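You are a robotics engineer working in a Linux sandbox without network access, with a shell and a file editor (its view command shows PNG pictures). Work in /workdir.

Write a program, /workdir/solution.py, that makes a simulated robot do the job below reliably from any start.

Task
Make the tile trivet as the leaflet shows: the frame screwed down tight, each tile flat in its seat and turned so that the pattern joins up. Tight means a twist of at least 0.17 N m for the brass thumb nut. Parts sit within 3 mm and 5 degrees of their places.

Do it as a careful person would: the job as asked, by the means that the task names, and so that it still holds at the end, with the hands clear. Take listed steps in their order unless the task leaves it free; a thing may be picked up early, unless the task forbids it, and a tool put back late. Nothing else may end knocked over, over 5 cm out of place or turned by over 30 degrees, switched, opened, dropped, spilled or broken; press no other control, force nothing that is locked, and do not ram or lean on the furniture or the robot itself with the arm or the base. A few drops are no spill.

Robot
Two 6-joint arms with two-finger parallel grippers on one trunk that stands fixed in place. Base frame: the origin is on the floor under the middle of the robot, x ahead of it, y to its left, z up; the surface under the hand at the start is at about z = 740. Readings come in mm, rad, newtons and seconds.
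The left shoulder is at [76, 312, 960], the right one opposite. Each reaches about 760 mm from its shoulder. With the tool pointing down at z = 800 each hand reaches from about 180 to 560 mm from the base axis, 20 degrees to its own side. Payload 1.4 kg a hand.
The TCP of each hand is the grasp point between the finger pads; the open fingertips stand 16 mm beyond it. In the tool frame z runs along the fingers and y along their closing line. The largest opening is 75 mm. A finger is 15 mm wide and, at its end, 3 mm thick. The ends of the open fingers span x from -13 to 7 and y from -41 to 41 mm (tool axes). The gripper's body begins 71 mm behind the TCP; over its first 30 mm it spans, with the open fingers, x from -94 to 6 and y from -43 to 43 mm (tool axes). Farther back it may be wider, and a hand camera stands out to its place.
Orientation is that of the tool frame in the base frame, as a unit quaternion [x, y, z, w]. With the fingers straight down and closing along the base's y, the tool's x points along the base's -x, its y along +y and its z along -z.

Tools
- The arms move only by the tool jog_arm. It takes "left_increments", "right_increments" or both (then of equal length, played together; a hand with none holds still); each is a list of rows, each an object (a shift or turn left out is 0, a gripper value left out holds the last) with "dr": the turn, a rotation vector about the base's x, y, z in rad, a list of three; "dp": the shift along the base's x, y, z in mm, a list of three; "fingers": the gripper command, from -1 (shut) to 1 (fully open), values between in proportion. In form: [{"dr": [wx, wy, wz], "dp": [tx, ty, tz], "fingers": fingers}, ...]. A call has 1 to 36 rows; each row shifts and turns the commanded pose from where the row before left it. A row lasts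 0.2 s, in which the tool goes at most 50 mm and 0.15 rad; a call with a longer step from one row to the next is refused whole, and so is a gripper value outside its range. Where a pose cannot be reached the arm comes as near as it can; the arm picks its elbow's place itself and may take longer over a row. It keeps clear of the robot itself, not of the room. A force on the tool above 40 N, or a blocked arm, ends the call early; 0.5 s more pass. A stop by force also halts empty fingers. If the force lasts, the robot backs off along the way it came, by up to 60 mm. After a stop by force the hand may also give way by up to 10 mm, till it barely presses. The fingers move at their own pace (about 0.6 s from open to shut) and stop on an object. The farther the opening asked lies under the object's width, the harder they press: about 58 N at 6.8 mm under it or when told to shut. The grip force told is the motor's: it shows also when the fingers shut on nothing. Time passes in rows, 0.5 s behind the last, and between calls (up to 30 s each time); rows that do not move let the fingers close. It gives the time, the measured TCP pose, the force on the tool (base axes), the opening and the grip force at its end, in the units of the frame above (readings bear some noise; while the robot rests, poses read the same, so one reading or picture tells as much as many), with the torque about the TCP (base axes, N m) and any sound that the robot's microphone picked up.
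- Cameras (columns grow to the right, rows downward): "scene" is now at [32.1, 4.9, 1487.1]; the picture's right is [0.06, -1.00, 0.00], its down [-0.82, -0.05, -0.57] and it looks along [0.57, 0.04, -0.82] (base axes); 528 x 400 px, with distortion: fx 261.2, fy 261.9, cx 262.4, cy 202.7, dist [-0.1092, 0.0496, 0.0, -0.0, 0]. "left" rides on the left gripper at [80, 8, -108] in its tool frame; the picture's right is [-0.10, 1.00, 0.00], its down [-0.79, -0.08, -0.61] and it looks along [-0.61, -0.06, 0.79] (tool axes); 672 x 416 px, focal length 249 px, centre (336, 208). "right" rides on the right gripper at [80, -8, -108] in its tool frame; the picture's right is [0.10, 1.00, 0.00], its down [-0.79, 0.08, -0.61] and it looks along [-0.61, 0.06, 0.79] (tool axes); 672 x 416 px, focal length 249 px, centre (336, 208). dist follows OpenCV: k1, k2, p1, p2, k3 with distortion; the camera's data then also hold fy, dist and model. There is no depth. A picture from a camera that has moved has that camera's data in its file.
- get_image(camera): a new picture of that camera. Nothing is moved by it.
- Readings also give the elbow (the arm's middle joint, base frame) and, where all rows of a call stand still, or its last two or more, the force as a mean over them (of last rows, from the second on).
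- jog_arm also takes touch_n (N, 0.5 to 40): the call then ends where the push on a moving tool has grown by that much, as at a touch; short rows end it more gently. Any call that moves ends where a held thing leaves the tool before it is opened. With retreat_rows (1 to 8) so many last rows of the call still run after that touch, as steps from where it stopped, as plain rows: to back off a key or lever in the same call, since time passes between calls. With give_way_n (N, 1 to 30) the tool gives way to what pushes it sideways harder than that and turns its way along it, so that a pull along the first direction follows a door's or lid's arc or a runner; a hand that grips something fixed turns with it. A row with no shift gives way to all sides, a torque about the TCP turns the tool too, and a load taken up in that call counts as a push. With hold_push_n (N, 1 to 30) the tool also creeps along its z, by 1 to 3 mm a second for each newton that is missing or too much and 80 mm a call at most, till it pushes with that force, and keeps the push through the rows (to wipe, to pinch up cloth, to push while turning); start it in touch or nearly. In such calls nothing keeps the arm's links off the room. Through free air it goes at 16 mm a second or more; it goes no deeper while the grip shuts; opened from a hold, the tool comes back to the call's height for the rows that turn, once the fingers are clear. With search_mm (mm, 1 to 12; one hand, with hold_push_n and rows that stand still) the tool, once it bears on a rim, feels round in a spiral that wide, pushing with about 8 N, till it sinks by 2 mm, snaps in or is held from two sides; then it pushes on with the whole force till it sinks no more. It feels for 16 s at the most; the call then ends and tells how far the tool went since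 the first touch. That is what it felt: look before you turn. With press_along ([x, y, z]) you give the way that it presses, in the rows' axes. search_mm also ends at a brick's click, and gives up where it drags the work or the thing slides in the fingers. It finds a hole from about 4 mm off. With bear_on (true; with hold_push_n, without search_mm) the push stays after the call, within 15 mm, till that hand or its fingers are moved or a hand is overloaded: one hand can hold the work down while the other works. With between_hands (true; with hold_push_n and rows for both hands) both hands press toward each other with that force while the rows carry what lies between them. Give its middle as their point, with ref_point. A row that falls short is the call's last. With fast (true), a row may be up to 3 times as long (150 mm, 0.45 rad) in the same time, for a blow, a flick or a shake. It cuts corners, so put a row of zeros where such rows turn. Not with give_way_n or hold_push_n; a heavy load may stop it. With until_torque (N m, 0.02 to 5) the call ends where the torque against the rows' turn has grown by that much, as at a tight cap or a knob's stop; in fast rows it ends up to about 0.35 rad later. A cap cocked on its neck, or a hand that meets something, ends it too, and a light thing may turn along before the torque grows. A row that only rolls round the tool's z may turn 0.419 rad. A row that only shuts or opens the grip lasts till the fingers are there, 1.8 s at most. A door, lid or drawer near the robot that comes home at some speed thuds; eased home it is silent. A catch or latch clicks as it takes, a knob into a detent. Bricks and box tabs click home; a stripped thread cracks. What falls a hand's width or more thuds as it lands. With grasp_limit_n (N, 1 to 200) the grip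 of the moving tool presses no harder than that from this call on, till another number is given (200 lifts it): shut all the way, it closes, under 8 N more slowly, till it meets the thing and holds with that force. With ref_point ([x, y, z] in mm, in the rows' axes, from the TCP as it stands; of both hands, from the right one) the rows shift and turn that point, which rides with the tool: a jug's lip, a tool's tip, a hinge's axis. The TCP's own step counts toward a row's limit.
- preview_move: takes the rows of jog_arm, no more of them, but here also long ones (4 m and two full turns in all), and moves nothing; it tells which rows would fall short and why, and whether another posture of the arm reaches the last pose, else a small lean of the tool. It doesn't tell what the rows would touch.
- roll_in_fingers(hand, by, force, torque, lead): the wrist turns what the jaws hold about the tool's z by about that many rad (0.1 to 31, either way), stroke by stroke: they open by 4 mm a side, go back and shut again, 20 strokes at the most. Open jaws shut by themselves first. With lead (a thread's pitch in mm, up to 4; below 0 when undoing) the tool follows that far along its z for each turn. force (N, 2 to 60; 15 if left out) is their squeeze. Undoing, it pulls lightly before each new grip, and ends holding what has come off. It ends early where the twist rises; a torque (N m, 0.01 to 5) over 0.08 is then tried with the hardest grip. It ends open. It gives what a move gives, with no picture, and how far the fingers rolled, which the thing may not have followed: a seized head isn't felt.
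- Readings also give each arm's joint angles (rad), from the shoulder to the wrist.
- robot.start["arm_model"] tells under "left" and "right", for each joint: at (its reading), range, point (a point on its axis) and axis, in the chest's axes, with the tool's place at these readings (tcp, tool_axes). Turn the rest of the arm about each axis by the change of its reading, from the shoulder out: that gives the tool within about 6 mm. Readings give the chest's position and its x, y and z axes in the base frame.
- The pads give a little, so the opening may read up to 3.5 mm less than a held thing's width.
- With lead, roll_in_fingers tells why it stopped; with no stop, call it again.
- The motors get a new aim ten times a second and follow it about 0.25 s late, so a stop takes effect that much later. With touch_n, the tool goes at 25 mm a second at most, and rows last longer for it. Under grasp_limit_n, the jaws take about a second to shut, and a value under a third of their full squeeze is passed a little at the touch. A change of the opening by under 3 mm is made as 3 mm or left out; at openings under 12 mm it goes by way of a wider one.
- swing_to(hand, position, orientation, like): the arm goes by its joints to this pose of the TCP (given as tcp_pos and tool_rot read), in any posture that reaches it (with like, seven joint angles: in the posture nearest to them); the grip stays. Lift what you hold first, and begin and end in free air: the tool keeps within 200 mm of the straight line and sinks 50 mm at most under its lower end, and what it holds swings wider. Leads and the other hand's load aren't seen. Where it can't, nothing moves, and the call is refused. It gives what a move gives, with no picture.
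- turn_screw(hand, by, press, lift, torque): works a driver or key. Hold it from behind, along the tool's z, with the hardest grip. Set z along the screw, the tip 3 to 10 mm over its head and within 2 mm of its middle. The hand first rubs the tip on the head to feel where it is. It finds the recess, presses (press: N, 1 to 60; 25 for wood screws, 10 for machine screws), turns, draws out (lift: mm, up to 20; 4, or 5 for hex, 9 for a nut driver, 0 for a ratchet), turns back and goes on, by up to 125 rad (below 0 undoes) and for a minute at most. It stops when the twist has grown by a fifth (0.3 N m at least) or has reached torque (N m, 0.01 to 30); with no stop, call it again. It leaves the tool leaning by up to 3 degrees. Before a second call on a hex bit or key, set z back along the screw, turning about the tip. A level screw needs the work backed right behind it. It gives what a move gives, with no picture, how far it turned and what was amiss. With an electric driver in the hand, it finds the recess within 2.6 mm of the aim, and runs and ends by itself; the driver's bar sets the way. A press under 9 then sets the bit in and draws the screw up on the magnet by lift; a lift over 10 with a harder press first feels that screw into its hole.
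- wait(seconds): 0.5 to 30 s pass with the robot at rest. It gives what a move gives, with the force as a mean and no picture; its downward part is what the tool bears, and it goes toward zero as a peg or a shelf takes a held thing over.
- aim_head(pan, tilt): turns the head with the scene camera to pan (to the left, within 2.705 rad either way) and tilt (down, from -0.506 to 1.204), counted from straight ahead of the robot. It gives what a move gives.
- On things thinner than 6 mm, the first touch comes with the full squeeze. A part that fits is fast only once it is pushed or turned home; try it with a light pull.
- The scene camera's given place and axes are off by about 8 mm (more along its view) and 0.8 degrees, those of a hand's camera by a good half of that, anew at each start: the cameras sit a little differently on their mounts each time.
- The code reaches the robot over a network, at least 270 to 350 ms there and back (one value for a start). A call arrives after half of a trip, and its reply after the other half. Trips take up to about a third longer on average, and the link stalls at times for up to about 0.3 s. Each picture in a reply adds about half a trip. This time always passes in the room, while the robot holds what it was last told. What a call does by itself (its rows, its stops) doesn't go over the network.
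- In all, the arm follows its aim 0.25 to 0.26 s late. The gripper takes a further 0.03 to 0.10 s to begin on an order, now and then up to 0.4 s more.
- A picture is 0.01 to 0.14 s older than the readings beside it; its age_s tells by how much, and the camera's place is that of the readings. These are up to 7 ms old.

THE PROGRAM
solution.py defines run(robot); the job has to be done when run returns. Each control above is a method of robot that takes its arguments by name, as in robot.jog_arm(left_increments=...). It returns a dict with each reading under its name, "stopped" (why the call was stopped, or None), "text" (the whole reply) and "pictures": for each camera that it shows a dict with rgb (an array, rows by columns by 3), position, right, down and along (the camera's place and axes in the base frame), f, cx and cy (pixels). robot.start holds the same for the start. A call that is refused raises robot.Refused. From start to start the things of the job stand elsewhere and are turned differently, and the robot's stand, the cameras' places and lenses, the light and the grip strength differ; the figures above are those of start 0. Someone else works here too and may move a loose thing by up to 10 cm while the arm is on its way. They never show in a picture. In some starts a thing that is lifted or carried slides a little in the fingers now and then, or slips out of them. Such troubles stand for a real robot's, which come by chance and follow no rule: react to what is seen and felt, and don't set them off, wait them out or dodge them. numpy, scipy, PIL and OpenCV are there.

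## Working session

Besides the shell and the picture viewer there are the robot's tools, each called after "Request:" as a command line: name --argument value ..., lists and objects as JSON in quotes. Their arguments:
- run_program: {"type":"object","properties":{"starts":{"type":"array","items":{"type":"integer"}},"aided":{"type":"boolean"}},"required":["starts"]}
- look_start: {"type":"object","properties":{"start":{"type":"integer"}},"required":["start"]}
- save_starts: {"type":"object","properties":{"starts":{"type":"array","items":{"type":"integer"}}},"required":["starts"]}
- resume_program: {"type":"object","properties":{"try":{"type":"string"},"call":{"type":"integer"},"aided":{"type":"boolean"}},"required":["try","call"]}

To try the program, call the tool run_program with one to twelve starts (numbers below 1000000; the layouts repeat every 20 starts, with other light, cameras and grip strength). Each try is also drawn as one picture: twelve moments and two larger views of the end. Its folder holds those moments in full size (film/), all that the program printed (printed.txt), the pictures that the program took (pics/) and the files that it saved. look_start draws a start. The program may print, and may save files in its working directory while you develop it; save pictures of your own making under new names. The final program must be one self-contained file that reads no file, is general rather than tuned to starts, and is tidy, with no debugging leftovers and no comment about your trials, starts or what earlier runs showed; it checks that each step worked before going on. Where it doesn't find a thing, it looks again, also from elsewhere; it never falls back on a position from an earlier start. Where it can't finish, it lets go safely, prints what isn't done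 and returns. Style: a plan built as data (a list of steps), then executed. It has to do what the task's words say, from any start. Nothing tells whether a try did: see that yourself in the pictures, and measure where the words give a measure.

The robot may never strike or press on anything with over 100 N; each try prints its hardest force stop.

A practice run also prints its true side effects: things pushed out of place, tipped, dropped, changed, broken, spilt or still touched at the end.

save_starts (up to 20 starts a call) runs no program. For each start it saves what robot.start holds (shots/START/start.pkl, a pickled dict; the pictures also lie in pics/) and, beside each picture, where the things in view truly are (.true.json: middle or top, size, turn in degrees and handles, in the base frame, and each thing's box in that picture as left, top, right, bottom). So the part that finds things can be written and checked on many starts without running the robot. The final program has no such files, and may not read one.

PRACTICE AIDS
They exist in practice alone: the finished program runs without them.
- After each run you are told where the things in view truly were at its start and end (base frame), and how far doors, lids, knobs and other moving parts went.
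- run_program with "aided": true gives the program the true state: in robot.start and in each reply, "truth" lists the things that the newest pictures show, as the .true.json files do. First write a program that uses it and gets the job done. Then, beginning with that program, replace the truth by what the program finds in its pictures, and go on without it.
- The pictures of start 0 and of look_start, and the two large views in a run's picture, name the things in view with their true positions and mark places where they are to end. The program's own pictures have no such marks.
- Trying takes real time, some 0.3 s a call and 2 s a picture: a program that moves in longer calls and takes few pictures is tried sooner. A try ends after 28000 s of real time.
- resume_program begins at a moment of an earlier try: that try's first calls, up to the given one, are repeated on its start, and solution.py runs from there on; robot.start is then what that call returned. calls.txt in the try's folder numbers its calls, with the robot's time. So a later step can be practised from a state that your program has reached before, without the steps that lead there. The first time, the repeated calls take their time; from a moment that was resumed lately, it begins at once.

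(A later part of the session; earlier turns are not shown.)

```bash
cd /workdir; cat src/c_render.py src/d_models.py
```

```text
# ---------------------------------------------------------------- drawing models and fitting them to pictures

MAT, WOOD = (150, 155, 165), (170, 145, 115)


@dataclass
class Face:
    points: np.ndarray
    normal: np.ndarray
    colour: np.ndarray
    texture: np.ndarray = None


def hull_faces(points, colour, side_shade=0.55, top=None, texture=None):
    """The faces of the convex body round the points; the upward one may have its own look."""
    points = np.asarray(points, float)
    planes, faces = [], []
    for plane in ConvexHull(points).equations:
        if any(norm(plane - other) < 1e-4 for other in planes):
            continue
        planes.append(plane)
        n = plane[:3]
        ring = points[np.abs(points @ n + plane[3]) < 1e-4]
        d = ring - ring.mean(0)
        ring = ring[np.argsort(np.arctan2(d @ np.cross(n, d[0]), d @ d[0]))]
        shade = side_shade + (1 - side_shade) * max(n[2], 0)
        is_top = n[2] > 0.999
        look = np.array(top if is_top and top is not None else colour, np.float32) * shade
        faces.append(Face(ring, n, look, texture if is_top else None))
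    return faces


def box(xs, ys, zs, colour, **look):
    return hull_faces(list(itertools.product(xs, ys, zs)), colour, **look)


def circle(x, y, z, radius, count=16):
    a = np.arange(count) * 2 * np.pi / count
    return np.c_[x + radius * np.cos(a), y + radius * np.sin(a), np.full(count, z)]


def lathe(x, y, profile, colour, count=16, **look):
    return hull_faces(np.vstack([circle(x, y, z, r, count) for r, z in profile]), colour, **look)


def placed(T, faces):
    """The faces of a model, carried into another frame."""
    return [Face(apply(T, f.points), T[:3, :3] @ f.normal, f.colour,
                 None if f.texture is None else (f.texture[0], T @ f.texture[1])) for f in faces]


@dataclass
class View:
    """A picture without lens distortion; camera is where the readings put it."""
    rgb: np.ndarray
    K: np.ndarray
    camera: np.ndarray
    clear: np.ndarray

    def project(self, points):
        p = np.asarray(points) @ self.K.T
        return p[..., :2] / np.maximum(p[..., 2:], 1e-3)

    def rays(self, pixels):
        pixels = np.asarray(pixels, float)
        return np.concatenate([pixels, np.ones(pixels.shape[:-1] + (1,))], -1) @ np.linalg.inv(self.K).T

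    def crop(self, left, top, right, bottom, scale=1):
        """A part of the picture, made smaller by a whole factor."""
        h, w = self.clear.shape
        left, top = int(np.clip(left, 0, w - 8 * scale)), int(np.clip(top, 0, h - 8 * scale))
        cols = max(8, (int(min(right, w)) - left) // scale)
        rows = max(8, (int(min(bottom, h)) - top) // scale)
        part = np.s_[top:top + rows * scale, left:left + cols * scale]
        K = rescaled(self.K - [[0, 0, left], [0, 0, top], [0, 0, 0]], 1 / scale)
        rgb = cv2.resize(self.rgb[part], (cols, rows), interpolation=cv2.INTER_AREA)
        clear = cv2.resize(self.clear[part].astype(np.float32), (cols, rows), interpolation=cv2.INTER_AREA)
        return View(rgb, K, self.camera, clear > 0.99)


def rescaled(K, factor):
    return np.array([[factor, 0, (factor - 1) / 2], [0, factor, (factor - 1) / 2], [0, 0, 1]]) @ K


def make_view(picture):
    K = np.array([[picture["f"], 0, picture["cx"]], [0, picture.get("fy", picture["f"]), picture["cy"]], [0, 0, 1]])
    rgb = np.asarray(picture["rgb"], np.float32)
    if picture.get("dist") is not None:
        rgb = cv2.undistort(rgb, K, np.asarray(picture["dist"], float))
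    axes = np.column_stack([picture["right"], picture["down"], picture["along"]])
    camera = pose(picture["position"], Rotation.from_matrix(axes).as_matrix())
    return View(rgb, K, camera, np.ones(rgb.shape[:2], bool))


def clip_near(points, near=12.0):
    if points[:, 2].min() >= near:
        return points
    kept = []
    for a, b in zip(points, np.roll(points, -1, 0)):
        if a[2] >= near:
            kept.append(a)
        if (a[2] >= near) != (b[2] >= near):
            kept.append(a + (b - a) * (near - a[2]) / (b[2] - a[2]))
    return np.array(kept).reshape(-1, 3)


def render(view, bodies, fine, background):
    """Draws (pose in the camera's frame, faces) pairs.

    Gives the picture, and at fine times its size the inverse depth and the index of the body.
    """
    h, w = view.clear.shape
    K = rescaled(view.K, fine)
    K_inv = np.linalg.inv(K)
    size = np.array([w * fine, h * fine])
    nearness = np.zeros(size[::-1], np.float32)
    label = np.zeros(size[::-1], np.int16)
    colours, owners, textured = [np.float32(background)], [-1], []
    for index, (T, faces) in enumerate(bodies):
        R, t = T[:3, :3], T[:3, 3]
        eye = -R.T @ t
        for face in faces:
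            offset = face.normal @ (face.points[0] - eye)
            if offset > -0.05:
                continue
            points = clip_near(face.points @ R.T + t)
            if len(points) < 3:
                continue
            pixels = points @ K[:2].T / points[:, 2:]
            low = np.maximum(np.floor(pixels.min(0)), 0).astype(int)
            high = np.minimum(np.ceil(pixels.max(0)) + 1, size).astype(int)
            if (high <= low).any():
                continue
            part = np.s_[low[1]:high[1], low[0]:high[0]]
            u = np.arange(low[0], high[0], dtype=np.float32)
            v = np.arange(low[1], high[1], dtype=np.float32)[:, None]
            inside = convex_mask(pixels, u, v)
            a, b, c = np.float32(R @ face.normal @ K_inv / offset)
            near = a * u + (b * v + c)
            inside &= near > nearness[part]
            np.copyto(nearness[part], near, where=inside)
            np.copyto(label[part], len(colours), where=inside)
            if face.texture is not None:
                textured.append((len(colours), part, low, face.texture[0], T @ face.texture[1]))
            colours.append(face.colour)
            owners.append(index)
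    image = np.take(np.array(colours).clip(0, 255).astype(np.uint8), label, axis=0)
    for number, part, low, bitmap, T in textured:
        H = (K - [[0, 0, low[0]], [0, 0, low[1]], [0, 0, 0]]) @ T[:3, [0, 1, 3]]
        inside = label[part] == number
        drawn = cv2.warpPerspective(bitmap, H, inside.shape[::-1], borderMode=cv2.BORDER_REPLICATE)
        np.copyto(image[part], drawn, where=inside[..., None])
    image = cv2.resize(image, (w, h), interpolation=cv2.INTER_AREA).astype(np.float32)
    return image, nearness, np.take(np.array(owners, np.int8), label)


def convex_mask(corners, u, v):
    """Which pixels of the grid (u across, v down) lie in the convex polygon."""
    step = np.concatenate([corners[1:], corners[:1]]) - corners
    dv = np.where(np.abs(step[:, 1]) < 1e-9, 1e-9, step[:, 1])
    t = (v - corners[:, 1]) / dv
    crossing = corners[:, 0] + t * step[:, 0]
    hit = (t >= 0) & (t <= 1)
    first = np.where(hit, crossing, np.inf).min(1, keepdims=True).astype(np.float32)
    last = np.where(hit, crossing, -np.inf).max(1, keepdims=True).astype(np.float32)
    return (u >= first) & (u <= last)


OPPONENT = np.float32([[0.33, 0.33, 0.33], [0.6, 0, -0.6], [-0.4, 0.8, -0.4]])


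def opponent(rgb, blur):
    return cv2.GaussianBlur(cv2.transform(rgb, OPPONENT), (0, 0), blur)


def profiles(image, centres, normals, reach):
    """Slope of the colour along each normal, in steps of half a pixel."""
    steps = np.arange(-2 * reach - 1, 2 * reach + 2) * 0.5
    grid = (centres[:, None] + steps[:, None] * normals[:, None]).astype(np.float32)
    values = cv2.remap(image, grid, None, cv2.INTER_CUBIC, borderMode=cv2.BORDER_REPLICATE)
    return values[:, 2:] - values[:, :-2]


def edge_samples(drawn, spacing):
    """Points on the edges of a drawn picture, with the edges' normals."""
    gx = cv2.Sobel(drawn, cv2.CV_32F, 1, 0, scale=0.125)
    gy = cv2.Sobel(drawn, cv2.CV_32F, 0, 1, scale=0.125)
    ones = np.ones((1, 3), np.float32)
    xx, xy, yy = (cv2.transform(m, ones) for m in (gx * gx, gx * gy, gy * gy))
    energy = xx + yy
    h, w = (np.array(energy.shape) // spacing) * spacing
    cells = energy[:h, :w].reshape(h // spacing, spacing, w // spacing, spacing).swapaxes(1, 2)
    cells = cells.reshape(h // spacing, w // spacing, -1)
    row, col = np.nonzero(cells.max(2) > 16)
    best = cells[row, col].argmax(1)
    v, u = row * spacing + best // spacing, col * spacing + best % spacing
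    crest = energy[v, u] > 0.6 * cv2.dilate(energy, np.ones((3, 3)))[v, u]
    xx, xy, yy = (cv2.GaussianBlur(m, (0, 0), 1.2)[v, u] for m in (xx, xy, yy))
    straight = np.hypot(xx - yy, 2 * xy) > 0.6 * (xx + yy)
    angle = 0.5 * np.arctan2(2 * xy, xx - yy)
    keep = crest & straight
    return np.c_[u, v][keep].astype(float), np.c_[np.cos(angle), np.sin(angle)][keep]


def look_up(image, pixels):
    h, w = image.shape[:2]
    index = np.rint(pixels).astype(int)
    return image[np.clip(index[..., 1], 0, h - 1), np.clip(index[..., 0], 0, w - 1)]


def match_profiles(drawn, seen, centres, normals, outline, reach, half=3):
    """For each edge point the three best shifts along its normal, and how well they match.

    On the outline, where the ground's colour isn't known, a step to any colour counts nearly as much.
    """
    window = np.exp(-0.5 * (np.arange(-2 * half, 2 * half + 1) * 0.5 / (0.6 * half)) ** 2).astype(np.float32)
    model = profiles(drawn, centres, normals, half)
    real = profiles(seen, centres, normals, half + reach)
    weighted = model * window[:, None]
    slides = sliding_window_view(real, len(window), axis=1)
    dot = np.einsum("nkcs,nsc->nk", slides, weighted)
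    shape = np.einsum("nsc,nc->ns", weighted, model[:, 2 * half]) / (np.linalg.norm(model[:, 2 * half], axis=1)[:, None] + 1e-6)
    dot = np.maximum(dot, 0.87 * outline[:, None] * np.linalg.norm(np.einsum("nkcs,ns->nkc", slides, shape), axis=2))
    power = sliding_window_view((real ** 2).sum(2), len(window), axis=1) @ window
    own = (model * weighted).sum((1, 2))[:, None]
    score = dot / np.sqrt(own * (power + 0.02 * own + 8))
    before, at, after = score[:, :-2], score[:, 1:-1], score[:, 2:]
    peaks = np.where((at >= before) & (at > after), at, 0)
    order = np.argsort(-peaks, axis=1)[:, :3]
    before, at, after, peaks = (np.take_along_axis(m, order, 1) for m in (before, at, after, peaks))
    between = 0.5 * (before - after) / np.minimum(before - 2 * at + after, -1e-6)
    return (order + 1 + np.clip(between, -0.5, 0.5)) * 0.5 - reach, np.maximum(peaks, 0)


@dataclass
class Edges:
    """Edge points of a model (camera frame) and where the picture shows such edges."""
    pixels: np.ndarray
    normals: np.ndarray
    points: np.ndarray
    shifts: np.ndarray
    scores: np.ndarray


def find_edges(view, T, faces, others, reach, fine, background, spacing, lowest):
    drawn, nearness, owner = render(view, [(T, faces)] + list(others), fine, background)
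    drawn = opponent(drawn, 0.9)
    pixels, normals = edge_samples(drawn, spacing)
    sides = (pixels[:, None] + np.array([-1.5, 0, 1.5])[:, None] * normals[:, None] + 0.5) * fine - 0.5
    near = look_up(nearness, sides)
    front = near.argmax(1)[:, None]
    owners = look_up(owner, sides)
    mine = np.take_along_axis(owners, front, 1)[:, 0] == 0
    clear = cv2.erode(view.clear.astype(np.uint8), np.ones((5, 5)), borderValue=0)
    points = view.rays(pixels) / np.maximum(near.max(1), 1e-6)[:, None]
    keep = mine & (look_up(clear, pixels) > 0) & (apply(inv(T), points)[:, 2] > lowest)
    if keep.sum() < 8:
        return None
    pixels, normals, points = pixels[keep], normals[keep], points[keep]
    shifts, scores = match_profiles(drawn, opponent(view.rgb, 0.6), pixels, normals, owners[keep].any(1), reach)
    scores = scores * (look_up(clear, pixels[:, None] + shifts[..., None] * normals[:, None]) > 0)
    return Edges(pixels, normals, points, shifts, scores)


def edge_jacobian(view, points, normals, origin):
    """Pixels along each normal for a shift of the body and a turn about its origin."""
    z = points[:, 2:]
    g = normals * [view.K[0, 0], view.K[1, 1]]
    g = np.c_[g, -(g * points[:, :2] / z).sum(1)] / z
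    return np.c_[g, np.cross(points - origin, g)]


@dataclass
class Fit:
    """A pose in the camera's frame, its covariance, and the share of edge points that agree."""
    T: np.ndarray
    cov: np.ndarray
    agree: float = 0.0
    count: int = 0
    points: np.ndarray = None
    hits: np.ndarray = None

    def spread(self, point=(0, 0, 0)):
        """Standard deviation (mm) of a point of the body, in its worst direction."""
        J = np.c_[np.eye(3), np.cross(self.T[:3, :3] @ np.asarray(point, float), np.eye(3))]
        return float(np.sqrt(np.linalg.eigvalsh(J @ self.cov @ J.T)[-1]))


def solve_edges(view, edges, T, expected, prior, reach):
    """The pose that agrees with most matched edges; prior is the information about expected."""
    local = apply(inv(T), edges.points)
    quality = edges.scores ** 4
    trust = min(1.0, (30 / len(local)) ** 0.5) / 0.45 ** 2
    for width in np.geomspace(max(reach * 0.6, 0.8), 0.6, 10):
        points = apply(T, local)
        slid = ((view.project(points) - edges.pixels) * edges.normals).sum(1)
        error = edges.shifts - slid[:, None]
        weight = quality * np.exp(-0.5 * (error / width) ** 2)
        weight /= weight.sum(1, keepdims=True) + 0.15
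        J = edge_jacobian(view, points, edges.normals, T[:3, 3])
        scale = trust * (0.6 / width) ** 2
        information = scale * (J.T * weight.sum(1)) @ J + prior
        pull = scale * J.T @ (weight * error).sum(1) + prior @ gap(expected, T)
        T = moved(T, np.linalg.solve(information, pull))
    hits = ((np.abs(error) < 1.0) & (edges.scores > 0.6)).any(1)
    return Fit(T, np.linalg.inv(information), float(hits.mean()), len(hits), local, hits)


def extent(view, T, faces, margin):
    points = apply(T, np.vstack([f.points for f in faces]))
    if points[:, 2].min() < 12:
        return 0, 0, view.clear.shape[1], view.clear.shape[0]
    pixels = view.project(points)
    return (*(pixels.min(0) - margin), *(pixels.max(0) + margin))


def loose_prior(mm, degrees):
    return np.diag(1 / np.r_[np.full(3, mm), np.full(3, degrees * DEG)] ** 2)


def fit(view, T, faces, prior, passes, others=(), fixed_to_it=(), background=MAT, expected=None, lowest=-np.inf):
    """Moves a model (pose T in the camera's frame) till its edges lie on the picture's.

    Each pass gives the factor by which the picture is made smaller and the reach in its pixels.
    At full size, edges below the model's height lowest are left out: shadows pass for them too easily.
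    """
    expected = T if expected is None else expected
    result = Fit(T, np.linalg.inv(prior))
    for number, (scale, reach) in enumerate(passes):
        part = view.crop(*extent(view, result.T, faces, (reach + 6) * scale), scale)
        fine = 3 if number == len(passes) - 1 else 2
        spacing = 3 if part.clear.size > 6000 else 2
        carried = result.T @ inv(T)
        around = list(others) + [(carried @ place, shape) for place, shape in fixed_to_it]
        edges = find_edges(part, result.T, faces, around, reach, fine, background, spacing, lowest if scale == 1 else -np.inf)
        if edges is None:
            return Fit(T, np.linalg.inv(prior))
        result = solve_edges(part, edges, result.T, expected, prior, reach)
    return result


def features(rgb, clear):
    """Colour edges of like strength whatever the light."""
    image = opponent(np.log(rgb + 25), 0.8) * np.float32([0.6, 1, 1])
    g = np.dstack([cv2.Sobel(image, cv2.CV_32F, 1, 0, scale=0.125), cv2.Sobel(image, cv2.CV_32F, 0, 1, scale=0.125)])
    g /= np.sqrt((g ** 2).sum(2, keepdims=True) + 0.03 ** 2)
    return g * cv2.erode(clear.astype(np.uint8), np.ones((3, 3)))[..., None]


def correlate(image, template):
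    return sum(cv2.matchTemplate(np.ascontiguousarray(image[..., c:c + 3]), np.ascontiguousarray(template[..., c:c + 3]),
                                 cv2.TM_CCORR) for c in (0, 3))


def search(view, T, faces, reach, scale, spins=(0,), background=MAT):
    """Swings a model about the camera to where, within reach pixels, it looks most like the picture."""
    part = view.crop(*extent(view, T, faces, reach + 4 * scale), scale)
    pad = reach // scale
    seen = np.pad(features(part.rgb, part.clear), ((pad, pad), (pad, pad), (0, 0)))
    best = (-1, T)
    for spin in spins:
        trial = T @ turn(z=spin)
        drawn, _, owner = render(part, [(trial, faces)], 2, background)
        if owner.max() < 0:
            continue
        template = features(drawn, np.ones_like(part.clear))
        score = correlate(seen, template) / ((template ** 2).sum() + 1e-6)
        v, u = np.unravel_index(score.argmax(), score.shape)
        if score[v, u] > best[0]:
            centre = np.argwhere(owner == 0).mean(0)[::-1] / 2
            a, b = (r / norm(r) for r in part.rays([centre, centre + [u - pad, v - pad]]))
            best = (score[v, u], turn(*np.cross(a, b)) @ trial)
    return best[1]


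# ---------------------------------------------------------------- what the things look like (mm)

PLYWOOD, RIB, STEEL = (222, 200, 150), (200, 195, 190), (185, 185, 195)
PINE, WALNUT, BRASS, RUBBER = (215, 170, 110), (118, 74, 64), (140, 100, 25), (35, 32, 32)
WHITE, YELLOW, BLUE = (230, 230, 228), (225, 185, 35), (45, 70, 160)
GREEN, RED, CLAY = (65, 135, 80), (185, 65, 45), (135, 65, 40)

TABLE_Z, MAT_Z, BOARD_Z = 740.0, 748.0, 757.0
BOARD_HALF, PITCH, RIB_HEIGHT = 103.0, 53.2, 2.8
STUD, STUD_HEIGHT = 91.0, 21.0
MAT_X, MAT_Y = (-121, 200), (-444, 444)  # from the base's middle, as are the two battens of the rack
BATTENS_X, BATTENS_Y, BATTEN_TOP = ((-55, -45), (45, 55)), (-354, -150), 755.0
WALL_Y = 585.0  # the wall at the table's left end, less some room
SIGNS = list(itertools.product((-1, 1), repeat=2))


def board_faces():
    """The base in its jig, with the origin in the middle of its top."""
    half, low = BOARD_HALF, MAT_Z - BOARD_Z
    faces = box((-half, half), (-half, half), (low, 0), PLYWOOD, side_shade=0.5)
    for s in (-1, 1):
        across, along = (s * PITCH / 2 - 0.9, s * PITCH / 2 + 0.9), (-71.5, 71.5)
        faces += box(across, along, (0, RIB_HEIGHT), RIB, side_shade=0.4)
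        faces += box(along, across, (0, RIB_HEIGHT), RIB, side_shade=0.4)
        faces += box((-14, 14), (s * half, s * (half + 9.5)), (low, low + 6), PINE)
    for a, b in SIGNS:
        faces += lathe(a * STUD, b * STUD, [(2.9, 0), (2.9, STUD_HEIGHT - 1.5), (2.1, STUD_HEIGHT)], STEEL, 12, side_shade=0.8)
        faces += box((a * half, a * (half + 9.5)), (b * 46, b * 74), (low, low + 6), PINE)
    return faces


def rail_faces(colour, lap):
    faces = box((-78.35, 78.35), (-12, 12), (-5.1, 5.3), colour)
    for s in (-1, 1):
        faces += box((s * 78.35, s * BOARD_HALF), (-12, 12), lap, colour)
        faces.append(Face(circle(s * STUD, 0, lap[1] + 0.05, 3.6), np.array([0, 0, 1.0]), np.float32(colour) * 0.3))
    return faces


def nut_faces():
    faces = lathe(0, 0, [(11.75, -3), (11.75, 7.2), (11, 8)], BRASS, 24, side_shade=1)
    faces += lathe(0, 0, [(7.4, -8), (7.4, -3)], BRASS, side_shade=1)
    for face in faces:
        if face.normal[2] < -0.99:
            face.colour = face.colour * np.float32([0.95, 0.75, 0.6])
    return faces + [Face(circle(0, 0, -8.05, 3.1), np.array([0, 0, -1.0]), np.float32(RUBBER))]


def tile_glaze(name, per_mm=8):
    """A tile's pattern as a bitmap, and where that lies. Outward is +x, for a corner tile +x +y."""
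    image = np.zeros((52 * per_mm, 52 * per_mm, 3), np.uint8)

    def fill(outline, colour, drawn_round):
        points = [np.int32(np.rint(((outline[:, :2] + 26) * per_mm - 0.5) * 16))]
        cv2.fillPoly(image, points, colour, cv2.LINE_AA, 4)
        if drawn_round:
            cv2.polylines(image, points, True, (90, 80, 60), 1, cv2.LINE_AA, 4)

    def disc(centre, radius, colour, drawn_round=False):
        fill(circle(*centre, 0, radius, 180), colour, drawn_round)

    def leaf(centre, angle, first, last, width, colour):
        t = np.linspace(0, 1, 40)
        half = np.c_[first + (last - first) * t, width * np.sin(np.pi * t), 0 * t]
        fill(apply(shift(*centre) @ turn(z=angle), np.r_[half, half[::-1] * [1, -1, 1]]), colour, True)

    if name == "middle tile":
        image[:] = WHITE
        disc((0, 0), 24.6, GREEN)
        for quarter in np.arange(4) * np.pi / 2:
            leaf((0, 0), quarter, 3.5, 22.1, 4.2, WHITE)
            leaf((0, 0), quarter + np.pi / 4, 5, 17.7, 2.55, WHITE)
        disc((0, 0), 4.5, YELLOW)
    else:
        hub = (-52, -52 if name == "corner tile" else 0)
        image[:] = BLUE
        for radius, colour in ((74.9, WHITE), (71.3, YELLOW), (32.7, WHITE)):
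            disc(hub, radius, colour, radius < 74)
        if name == "edge tile":
            leaf((0, 0), 0, -18.8, 17.1, 8.2, WHITE)
            disc((8.5, 0), 3.9, RED)
        else:
            leaf(hub, np.pi / 4, 36.7, 73.1, 12, BLUE)
            leaf(hub, np.pi / 4, 78.2, 107.2, 5.8, WHITE)
    return image, shift(0.5 / per_mm - 26, 0.5 / per_mm - 26, 6) @ np.diag([1 / per_mm, 1 / per_mm, 1, 1])


def tile_faces(name):
    cut = 1.5 if name == "middle tile" else 0
    corners = {(a * x, b * y, z) for a, b in SIGNS for x, y in ((25, 25 - cut), (25 - cut, 25)) for z in (-5.55, 6)}
    return hull_faces(sorted(corners), CLAY, texture=tile_glaze(name))


def finger_points(opening):
    """For each finger the corners of its lower and of its upper half, in the tool's frame."""
    sections = [(16, -5, 0, 1.92, 1.92), (-12.9, -31.5, 0.73, 3, 7.36), (-57, -69.4, 2.85, 10, 25.76)]
    rings = [np.array([[far, inner, z], [far, thin, z], [6, thick, z], [6, inner, z]]) for z, far, inner, thin, thick in sections]
    return [(np.r_[a, b] + [0, opening / 2, 0]) * [1, s, 1] for s in (-1, 1) for a, b in zip(rings, rings[1:])]


def finger_faces(opening):
    return [face for points in finger_points(opening) for face in hull_faces(points, RUBBER, side_shade=1)]


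@dataclass(eq=False)
class Kind:
    """A kind of part, with the origin in its middle; it looks the same when turned by period."""
    name: str
    size: tuple
    period: float
    faces: list
    count: int


LIGHT_RAIL = Kind("light rail", (206, 24, 11), np.pi, rail_faces(PINE, (-5.1, 0)), 2)
DARK_RAIL = Kind("dark rail", (206, 24, 11), np.pi, rail_faces(WALNUT, (0.1, 5.3)), 2)
NUT = Kind("thumb nut", (24, 24, 16), 15 * DEG, nut_faces(), 4)
MIDDLE_TILE = Kind("middle tile", (50, 50, 12), np.pi / 2, tile_faces("middle tile"), 1)
EDGE_TILE = Kind("edge tile", (50, 50, 12), 2 * np.pi, tile_faces("edge tile"), 4)
CORNER_TILE = Kind("corner tile", (50, 50, 12), 2 * np.pi, tile_faces("corner tile"), 4)
RAILS, TILES = (LIGHT_RAIL, DARK_RAIL), (MIDDLE_TILE, EDGE_TILE, CORNER_TILE)
BOARD = Kind("base", (206, 206, 0), 0, board_faces(), 1)
```

```bash
cd /workdir; cat src/e_spot.py src/f_hand.py src/g_route.py src/h_plan.py
```

```text
# ---------------------------------------------------------------- finding things anywhere in a picture

SURROUND = (160, 150, 140)  # between the mat's grey and the table's wood


def tones(rgb, blur):
    return opponent(np.log(rgb + 25), blur) * np.float32([0.7, 1, 1.5])


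def from_above(view, camera, z, low, high, step):
    """The picture laid out on the level z: x runs down the rows, y along the columns."""
    x, y = (np.arange(a, b, step) for a, b in zip(low, high))
    points = apply(inv(camera), np.stack(np.broadcast_arrays(x[:, None], y, z), -1))
    pixels = view.project(points).astype(np.float32)
    clear = cv2.remap(view.clear.astype(np.uint8), pixels, None, cv2.INTER_NEAREST) * (points[..., 2] > 20)
    return cv2.remap(view.rgb, pixels, None, cv2.INTER_LINEAR), clear > 0


@functools.cache
def templates(kind, step, border=6.0):
    """A thing from straight above at many turns: turn, tones, its own mask and that with a border."""
    reach = int((np.hypot(*kind.size[:2]) / 2 + 2 * border) / step)
    height, size = 5000.0, 2 * reach + 1
    K = np.array([[height / step, 0, reach], [0, height / step, reach], [0, 0, 1]])
    camera = pose((0, 0, height), [[0, 1, 0], [1, 0, 0], [0, 0, -1]])
    view = View(None, K, camera, np.ones((size, size), bool))
    angles = np.arange(0, kind.period - 1e-6, (4 if kind in RAILS else 15) * DEG)
    made = []
    for angle in np.arange(-20, 21, 4) * DEG if kind is BOARD else angles:
        drawn, _, owner = render(view, [(inv(camera) @ turn(z=angle), kind.faces)], 3, SURROUND)
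        outside = cv2.distanceTransform((owner[1::3, 1::3] < 0).astype(np.uint8), cv2.DIST_L2, 3) * step
        made.append((angle, tones(drawn, 1.1), np.float32(outside == 0), np.float32(outside <= border)))
    return made


def spot(view, camera, kind, z, low, high, count):
    """The likeliest places of a thing whose top is near the level z, as (score, pose) pairs."""
    step = 4.0 if kind is BOARD else 3.0 if kind in RAILS else 2.0
    rgb, clear = from_above(view, camera, z, low, high, step)
    seen = tones(rgb, 0.7)
    channels = cv2.split(seen)
    squares, hidden = (seen ** 2).sum(2), 1 - clear.astype(np.float32)
    best, best_angle = np.zeros((2,) + clear.shape, np.float32)

    def total(image, kernel):
        return cv2.filter2D(image, -1, kernel, borderType=cv2.BORDER_REPLICATE)

    for angle, model, body, mask in templates(kind, step):
        area = mask.sum()
        pattern = (model - (model * mask[..., None]).sum((0, 1)) / area) * mask[..., None]
        own = (pattern ** 2).sum()
        dot = sum(total(a, b) for a, b in zip(channels, cv2.split(pattern)))
        power = total(squares, mask) - (total(seen, mask) ** 2).sum(2) / area
        hue = (total(seen, body) - (model * body[..., None]).sum((0, 1)) * np.float32([1, 0.88, 0.7])) / body.sum()
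        score = dot / np.sqrt(own * (np.maximum(power, 0) + 0.15 * own))
        score *= np.exp(-((hue / np.float32([0.8, 0.4, 0.4])) ** 2).sum(2)) * (1 - total(hidden, mask) / area)
        best_angle[score > best] = angle
        best = np.maximum(best, score)
    found = []
    for _ in range(count):
        row, col = np.unravel_index(best.argmax(), best.shape)
        T = shift(low[0] + row * step, low[1] + col * step, z - kind.size[2] / 2) @ turn(z=best_angle[row, col])
        found.append((float(best[row, col]), T))
        cv2.circle(best, (int(col), int(row)), int(0.9 * kind.size[1] / step), 0.0, -1)
    return found

# ---------------------------------------------------------------- a hand with its camera

SAFE_Z = 805.0  # clear of everything on the bench
BULK = np.array([[83, 0, -112, 18], [-44, 0, -95, 62], [-44, 0, -166, 55], [-44, 0, -230, 55]])  # camera, body, wrist: x, y, z, radius
PARKING = {"left": 400.0, "right": -490.0}  # y at which a hand waits, out of the scene camera's view
BODY_ROW = 270  # from this row on a hand's picture shows the gripper's body
COARSE, FINE = ((2, 6), (1, 5), (1, 3)), ((1, 4), (1, 3))


@functools.lru_cache(16)
def hand_points(opening):
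    """Points on the fingers' lower edges and balls for the rest of the hand, with their radii."""
    z = np.array([16, 13, 10, 6, 2, -4, -12.9])
    share = (16 - z) / 28.9
    near = np.c_[6 + 0 * z, 1.92 + 5.44 * share, z]
    far = np.c_[-5 - 26.5 * share, 1.92 + 1.1 * share, z]
    outer = np.r_[near, far, [[0.5, 1.92, 16], [6, 16, -35], [6, 26, -57], [-69, 10, -57]]]
    one = np.r_[outer, outer[:15] * [1, 0, 1]] + [0, opening / 2, 0]
    return np.r_[one, one * [1, -1, 1], BULK[:, :3]], np.r_[np.zeros(2 * len(one)), BULK[:, 3]]


@functools.cache
def surface_of(kind):
    """Points along a part's edges."""
    if kind is NUT:
        return np.r_[circle(0, 0, -8, 7.4), circle(0, 0, -3, 11), circle(0, 0, 8, 11)]
    along = np.linspace(-0.5, 0.5, kind.size[0] // 5)
    edges = [(t, s) for t in along for s in (-0.5, 0.5)] + [(s, t) for t in np.linspace(-0.5, 0.5, 10) for s in (-0.5, 0.5)]
    return np.array([(x, y, z) for x, y in edges for z in (-0.5, 0.5)]) * kind.size


def prior_in(frame, mm, degrees):
    """The information on a pose that is known so well along and about the axes of a frame."""
    weight = tolerance(frame, mm, degrees)
    return weight.T @ weight


class Hand(Arm):
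    """An arm that sees: it knows where its camera sits and where the part in its fingers is."""

    def __init__(self, robot, name):
        super().__init__(robot, name)
        self.mount = inv(forward(name, self.q)) @ make_view(robot.start["pictures"][name]).camera
        self.parking = PARKING[name]
        self.sightings = []  # (joints, fit of the base)
        self.board = None  # the base's pose as last seen from about here
        self.held, self.hold = None, None  # the part, and its pose in the tool's frame

    def picture(self):
        view = make_view(self.robot.get_image(camera=self.name)["pictures"][self.name])
        view.camera = self.tool @ self.mount
        view.clear[BODY_ROW:] = False
        return view

    def look(self):
        """A picture with the fingers masked out."""
        view = self.picture()
        fingers = np.zeros(view.clear.shape, np.uint8)
        for points in finger_points(self.opening):
            outline = cv2.convexHull(np.float32(view.project(apply(inv(self.mount), points))))
            cv2.fillConvexPoly(fingers, np.int32(np.rint(outline)), 1)
        view.clear &= cv2.dilate(fingers, np.ones((3, 3))) == 0
        return view

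    def find_mount(self):
        """Finds the camera's true place from where it sees the open fingers."""
        view, faces = self.picture(), finger_faces(self.opening)
        nominal = inv(self.mount)
        found = fit(view, search(view, nominal, faces, 24, 2), faces, loose_prior(5, 0.5), COARSE, expected=nominal)
        if found.agree < 0.6:
            raise Trouble(f"the {self.name} camera does not show the fingers clearly")
        self.mount = inv(found.T)

    def calibrate(self, board):
        """Fits the arm's own errors to the sightings of the base."""
        spread = np.r_[np.full(6, 0.03), 0.02, 0.02, 20, 20, 4, np.full(3, 0.004)]
        slack = np.diag(np.r_[np.full(3, 1.0), np.full(3, 0.003)] ** 2)
        weights = [np.linalg.cholesky(np.linalg.inv(found.cov + slack)).T for _, found in self.sightings]

        def mount_for(c):
            return pose(TIP) @ turn(*c[11:]) @ pose(-TIP) @ self.mount

        def errors(x):
            c = x * spread
            return np.concatenate([x] + [weight @ gap(inv(self.true_pose(q, c[:11]) @ mount_for(c)) @ board, found.T)
                                         for weight, (q, found) in zip(weights, self.sightings)])

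        best = least_squares(errors, np.zeros(14), loss="soft_l1", f_scale=2).x * spread
        self.calibration = best[:11]
        return mount_for(best)

    def lowest(self, T):
        """The height of the lowest point of the hand and its load at a tool pose."""
        points, radii = hand_points(self.opening)
        heights = apply(T, points)[:, 2] - radii
        if self.held:
            heights = np.r_[heights, apply(T @ self.hold, surface_of(self.held.kind))[:, 2]]
        return heights.min()

    def raised(self, T):
        return shift(z=max(0.0, SAFE_Z - self.lowest(T))) @ T

    def reach(self, goal, opening=None, step=12.0):
        self.follow(self.line(self.tool, goal, step), opening)

    def travel(self, goal, opening=None):
        """Up, across above everything on the bench, and down to the goal."""
        start, self.board = self.tool, None
        above_start, above_goal = self.raised(start), self.raised(goal)
        first, last = self.joints_for(above_start), self.joints_for(above_goal)
        count = int(max(np.abs(last - first) / [0.07, 0.07, 0.07, 0.12, 0.12, 0.12])) + 2
        shares = (1 - np.cos(np.linspace(0, np.pi, count + 1)[1:])) / 4 + np.linspace(0, 0.5, count + 1)[1:]
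        across = [self.joints_for(self.raised(self.true_pose(first + (last - first) * share))) for share in shares]
        up = self.line(start, above_start, 20) if above_start[2, 3] > start[2, 3] else []
        down = self.line(above_goal, goal, 15) if above_goal[2, 3] > goal[2, 3] else []
        self.follow(up + across + down, opening, len(up))

    def park(self):
        goal = hand_pose((240, self.parking, 985), 0.3 * SIDE[self.name], 15 * DEG)
        if norm(gap(goal, self.tool)[:3]) > 25:
            self.travel(goal, None if self.held else FULL_OPENING)

# ---------------------------------------------------------------- choosing hands, grips and routes


@dataclass(eq=False)
class Part:
    """A part and its pose as last seen; seat is where it has been fitted, astray that it may lie on others."""
    kind: Kind
    T: np.ndarray
    seat: object = None
    failures: int = 0
    astray: bool = False


@dataclass
class Gate:
    """A narrow place on the way into a seat: its offset in the base's axes, and the error that it allows."""
    x: float
    y: float
    height: float
    room: float

    def over(self, place):
        return shift(self.x, self.y, self.height) @ place


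@dataclass(eq=False)
class Seat:
    """Where a part belongs, in the base's frame; stop is the height down to which it merely slides."""
    name: str
    kind: Kind
    T: np.ndarray
    gates: list
    stop: float = 0.0


@dataclass(eq=False)
class Grip:
    """The tool's pose in a part's frame; a rough grip is not square and only good for fetching."""
    tool: np.ndarray
    width: float
    cost: float
    rough: bool = False

    @property
    def opening(self):
        return min(self.width + 14, FULL_OPENING)


@functools.cache
def grips_for(kind):
    """The ways to hold a part, leaving out those that its symmetry repeats."""
    made = []

    def add(azimuth, lean, back, height, cost=0.0, rough=False):
        tip = (-back - 6 * max(0, 1 - lean / 45), 0, height - kind.size[2] / 2)
        tool = turn(z=azimuth * DEG) @ hand_pose(tip, 0, lean * DEG)
        made.append(Grip(tool, 68.0 if rough else kind.size[1], cost + ((lean - 12) / 25) ** 2, rough))

    if kind in RAILS:
        for lean, back in itertools.product((10, 22, 34, 44), (27, 42, 60)):
            add(0, lean, back, 2.6, (back / 50) ** 2)
    elif kind is NUT:
        for lean in (0, 12, 24, 33, 40, 44, 48):
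            add(0, lean, 0, 5.5)
        for angle in (-37, -49, -70, -135, -156, 100, 127):  # from all round, for a nut that has fallen over
            made.append(Grip(shift(z=2.5) @ turn(y=-angle * DEG) @ FINGERS_DOWN @ shift(-1.5, 0, -11.5), kind.size[1], 1.0, True))
        for azimuth, lean in itertools.product((-90, 90), (12, 33, 44)):  # by its two ends
            tool = turn(y=np.pi / 2) @ turn(z=azimuth * DEG) @ hand_pose((lean / 7.5 - 6, 0, -5), 0, lean * DEG)
            made.append(Grip(tool, kind.size[2], 2.0, True))
    else:
        for azimuth in range(0, round(kind.period / DEG), 90):
            for lean, back, height in itertools.product((0, 12, 24, 33, 40, 46), (0, 10), (3.5, 7.5)):
                add(azimuth, lean, back, height, back / 8 + (height > 5) * 0.7)
            for skew, lean, back in itertools.product((0, 15, 30, 45, 60, 75), (40, 49), (8, 19)):
                add(azimuth + skew, lean, back, 4, 3 + back / 8, rough=True)
    return made


class Obstacles:
    """Boxes, given as (pose, half sizes), that a hand has to stay clear of."""

    def __init__(self, boxes):
        self.inverse = np.array([inv(T) for T, _ in boxes])
        self.half = np.array([half for _, half in boxes], float)

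    def distances(self, points):
        local = np.einsum("nij,pj->npi", self.inverse[:, :3, :3], points) + self.inverse[:, None, :3, 3]
        beyond = np.abs(local) - self.half[:, None]
        return (np.linalg.norm(np.maximum(beyond, 0), axis=2) + np.minimum(beyond.max(2), 0)).min(0)

    def clearance(self, tool, opening):
        points, radii = hand_points(opening)
        return (self.distances(apply(tool, points)) - radii).min()


def fixture_boxes(board):
    def block(xs, ys, top):
        return board @ shift(np.mean(xs), np.mean(ys), top - BOARD_Z - 50), (np.ptp(xs) / 2, np.ptp(ys) / 2, 50)

    whole, half, jig = (-1000, 1000), (-BOARD_HALF, BOARD_HALF), (-BOARD_HALF - 10, BOARD_HALF + 10)
    boxes = [block(whole, whole, TABLE_Z), block(MAT_X, MAT_Y, MAT_Z), block(half, half, BOARD_Z),
             block(jig, (-74, 74), MAT_Z + 6), block((-14, 14), jig, MAT_Z + 6)]
    for a, b in SIGNS:
        boxes.append(block((a * STUD - 4, a * STUD + 4), (b * STUD - 4, b * STUD + 4), BOARD_Z + STUD_HEIGHT))
    wall = (board @ shift(y=WALL_Y + 500), (1000, 500, 1000))
    return boxes + [block(xs, BATTENS_Y, BATTEN_TOP) for xs in BATTENS_X] + [wall]


def part_box(part):
    margin = 0 if part.seat else 2.5
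    return part.T, np.array(part.kind.size) / 2 + [margin, margin, margin / 2]


def reach_cost(hand, tool):
    """Nothing in a comfortable posture, more near the joints' ends, infinite beyond them."""
    margin, elbow = hand.margin(tool), hand.joints_for(tool)[2]
    return np.inf if margin < 0.01 else 3 * max(0.0, 1 - margin / 0.3) ** 2 + 4 * max(0.0, (1 - elbow) / 0.4) ** 2


def on_side(T):
    return abs(T[2, 2]) < 0.6


def twins(kind, T):
    """The poses in which a part looks the same; of a nut on its side only those with a level y axis."""
    return [T @ turn(z=angle) for angle in np.arange(0, 2 * np.pi - 1e-6, np.pi if on_side(T) else kind.period)]


def tipped(kind):
    """How a part may be tipped as it enters, with the cost: a rail can go on its studs a little aslant."""
    angles = [0] + [s * a for a in range(4, 21, 2) for s in (1, -1)] if kind is LIGHT_RAIL else [0]
    return [(shift(z=-5.5) @ turn(x=angle * DEG) @ shift(z=5.5), (angle / 11) ** 2) for angle in angles]


def drop_height(obstacles, tool, grip):
    """How far above its seat a part has to be let go for the opening fingers to stay clear."""
    return next((lift for lift in np.arange(0, 8, 0.5)
                 if obstacles.clearance(shift(z=lift) @ tool, grip.width + 5) > 0.7), np.inf)


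def stroke_ends(hand, nut, tool):
    """How far the hand can swing about a nut's axis, its elbow well bent: back, and in the screwing sense."""
    def easy(angle):
        T = swung(nut, angle * DEG, tool)
        return hand.margin(T) > 0.12 and hand.joints_for(T)[2] > 0.78

    return [max(itertools.takewhile(lambda a: easy(sense * a), range(0, 101, 4)), default=0) * sense * DEG for sense in (1, -1)]


def screwing_grip(hands, stud):
    """The hand, and its pose in the middle of a stroke, that turn a nut in the longest easy strokes."""
    def worth(way):
        hand, tool = way
        return np.ptp(stroke_ends(hand, stud, tool)) - 0.3 * tilt_of(tool @ FINGERS_DOWN)

    return max(((hand, pose(stud[:3, 3]) @ turn(z=bearing(hand.name, stud[:, 3])) @ grip.tool)
                for hand in hands for grip in grips_for(NUT) if not grip.rough), key=worth)


@dataclass
class Options:
    """For each hand and grip the cost of holding a part at a place, and the part's pose that is meant."""
    cost: np.ndarray
    poses: dict


def options(hands, kind, T, obstacles, seated=False):
    grips = grips_for(kind)
    found = Options(np.full((len(hands), len(grips)), np.inf), {})
    ways = itertools.product(enumerate(hands), enumerate(grips), twins(kind, T), tipped(kind)[:None if seated else 1])
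    for (h, hand), (g, grip), place, (tip, cost) in ways:
        tool = place @ tip @ grip.tool
        if seated and grip.rough or np.cos(yaw_of(tool @ FINGERS_DOWN) - bearing(hand.name, tool[:, 3])) < -0.5:
            continue
        cost += reach_cost(hand, tool)
        if cost >= found.cost[h, g]:
            continue
        if not seated:
            clearance = obstacles.clearance(tool, grip.opening)
            cost += np.inf if clearance < 0.8 else max(0.0, 2.5 - clearance)
        elif kind is not NUT:
            cost += drop_height(obstacles, tool, grip) * 0.6
        cost += 0.1 * (1 - np.cos(yaw_of(tool @ FINGERS_DOWN) - bearing(hand.name, tool[:, 3])))
        if cost < found.cost[h, g]:
            found.cost[h, g], found.poses[h, g] = cost, place
    return found


@dataclass
class Move:
    """One carry: take the part at start, and bring it to end, which may be its seat."""
    cost: float
    hand: Hand = None
    grip: Grip = None
    start: np.ndarray = None
    end: np.ndarray = None
    final: bool = False


def cheapest(kind, ways):
    return (ways.cost + [grip.cost for grip in grips_for(kind)]).min()


def best_move(hands, kind, here, there):
    grips = grips_for(kind)
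    total = here.cost + there.cost + [grip.cost for grip in grips] + 3
    h, g = np.unravel_index(total.argmin(), total.shape)
    if not np.isfinite(total[h, g]):
        return Move(np.inf)
    return Move(total[h, g], hands[h], grips[g], here.poses[h, g], there.poses[h, g])


def first_move(hands, kind, here, seat, stops):
    """The first carry of the cheapest way to a seat, with up to two changes of grip on the table."""
    direct = best_move(hands, kind, here, seat)
    direct.final = True
    if direct.cost < 9:
        return direct
    stops = stops()
    last = [best_move(hands, kind, stop, seat).cost for stop in stops]
    moves = [direct]
    for stop, rest in zip(stops, last):
        move = best_move(hands, kind, here, stop)
        move.cost += min([rest] + [best_move(hands, kind, stop, other).cost + cost for other, cost in zip(stops, last)])
        moves.append(move)
    return min(moves, key=lambda move: move.cost)

# ---------------------------------------------------------------- the seats

RAIL_TOP, LAP, THREAD = 11.0, 5.5, 5.5  # heights: the frame, its half laps, a nut that only sits on its thread


def rail_seat(name, x, y):
    """Light rails lie near and far, dark ones left and right; a dark one passes the laps best a little outward."""
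    if x:
        return Seat(name, LIGHT_RAIL, shift(x * STUD, 0, LAP) @ turn(z=np.pi / 2), [Gate(0, 0, STUD_HEIGHT, 0.7)])
    return Seat(name, DARK_RAIL, shift(0, y * STUD, LAP), [Gate(0, 0, STUD_HEIGHT - LAP, 0.7), Gate(0, 0.4 * y, LAP, 0.9)])


def nut_seat(name, x, y):
    return Seat(name, NUT, shift(x * STUD, y * STUD, RAIL_TOP + 8), [Gate(0, 0, STUD_HEIGHT - RAIL_TOP - 0.7, 0.7)], THREAD)


def tile_seat(name, x, y):
    """An outer tile has to go between the frame and its neighbours before it gets to the ribs."""
    kind = TILES[abs(x) + abs(y)]
    outward = np.arctan2(y, x) - (np.pi / 4 if kind is CORNER_TILE else 0)
    gates = [Gate(-1.2 * x, -1.2 * y, kind.size[2], 1.0)] if x or y else []
    return Seat(name, kind, shift(x * PITCH, y * PITCH, kind.size[2] / 2) @ turn(z=outward), gates)


RAIL_SEATS = [rail_seat("far rail", 1, 0), rail_seat("near rail", -1, 0), rail_seat("left rail", 0, 1), rail_seat("right rail", 0, -1)]
NUT_SEATS = [nut_seat("far left nut", 1, 1), nut_seat("far right nut", 1, -1),
             nut_seat("near left nut", -1, 1), nut_seat("near right nut", -1, -1)]
TILE_SEATS = [tile_seat("middle tile", 0, 0),
              tile_seat("far tile", 1, 0), tile_seat("left tile", 0, 1), tile_seat("right tile", 0, -1), tile_seat("near tile", -1, 0),
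              tile_seat("far left tile", 1, 1), tile_seat("far right tile", 1, -1),
              tile_seat("near left tile", -1, 1), tile_seat("near right tile", -1, -1)]
SEATS = RAIL_SEATS + NUT_SEATS + TILE_SEATS
```

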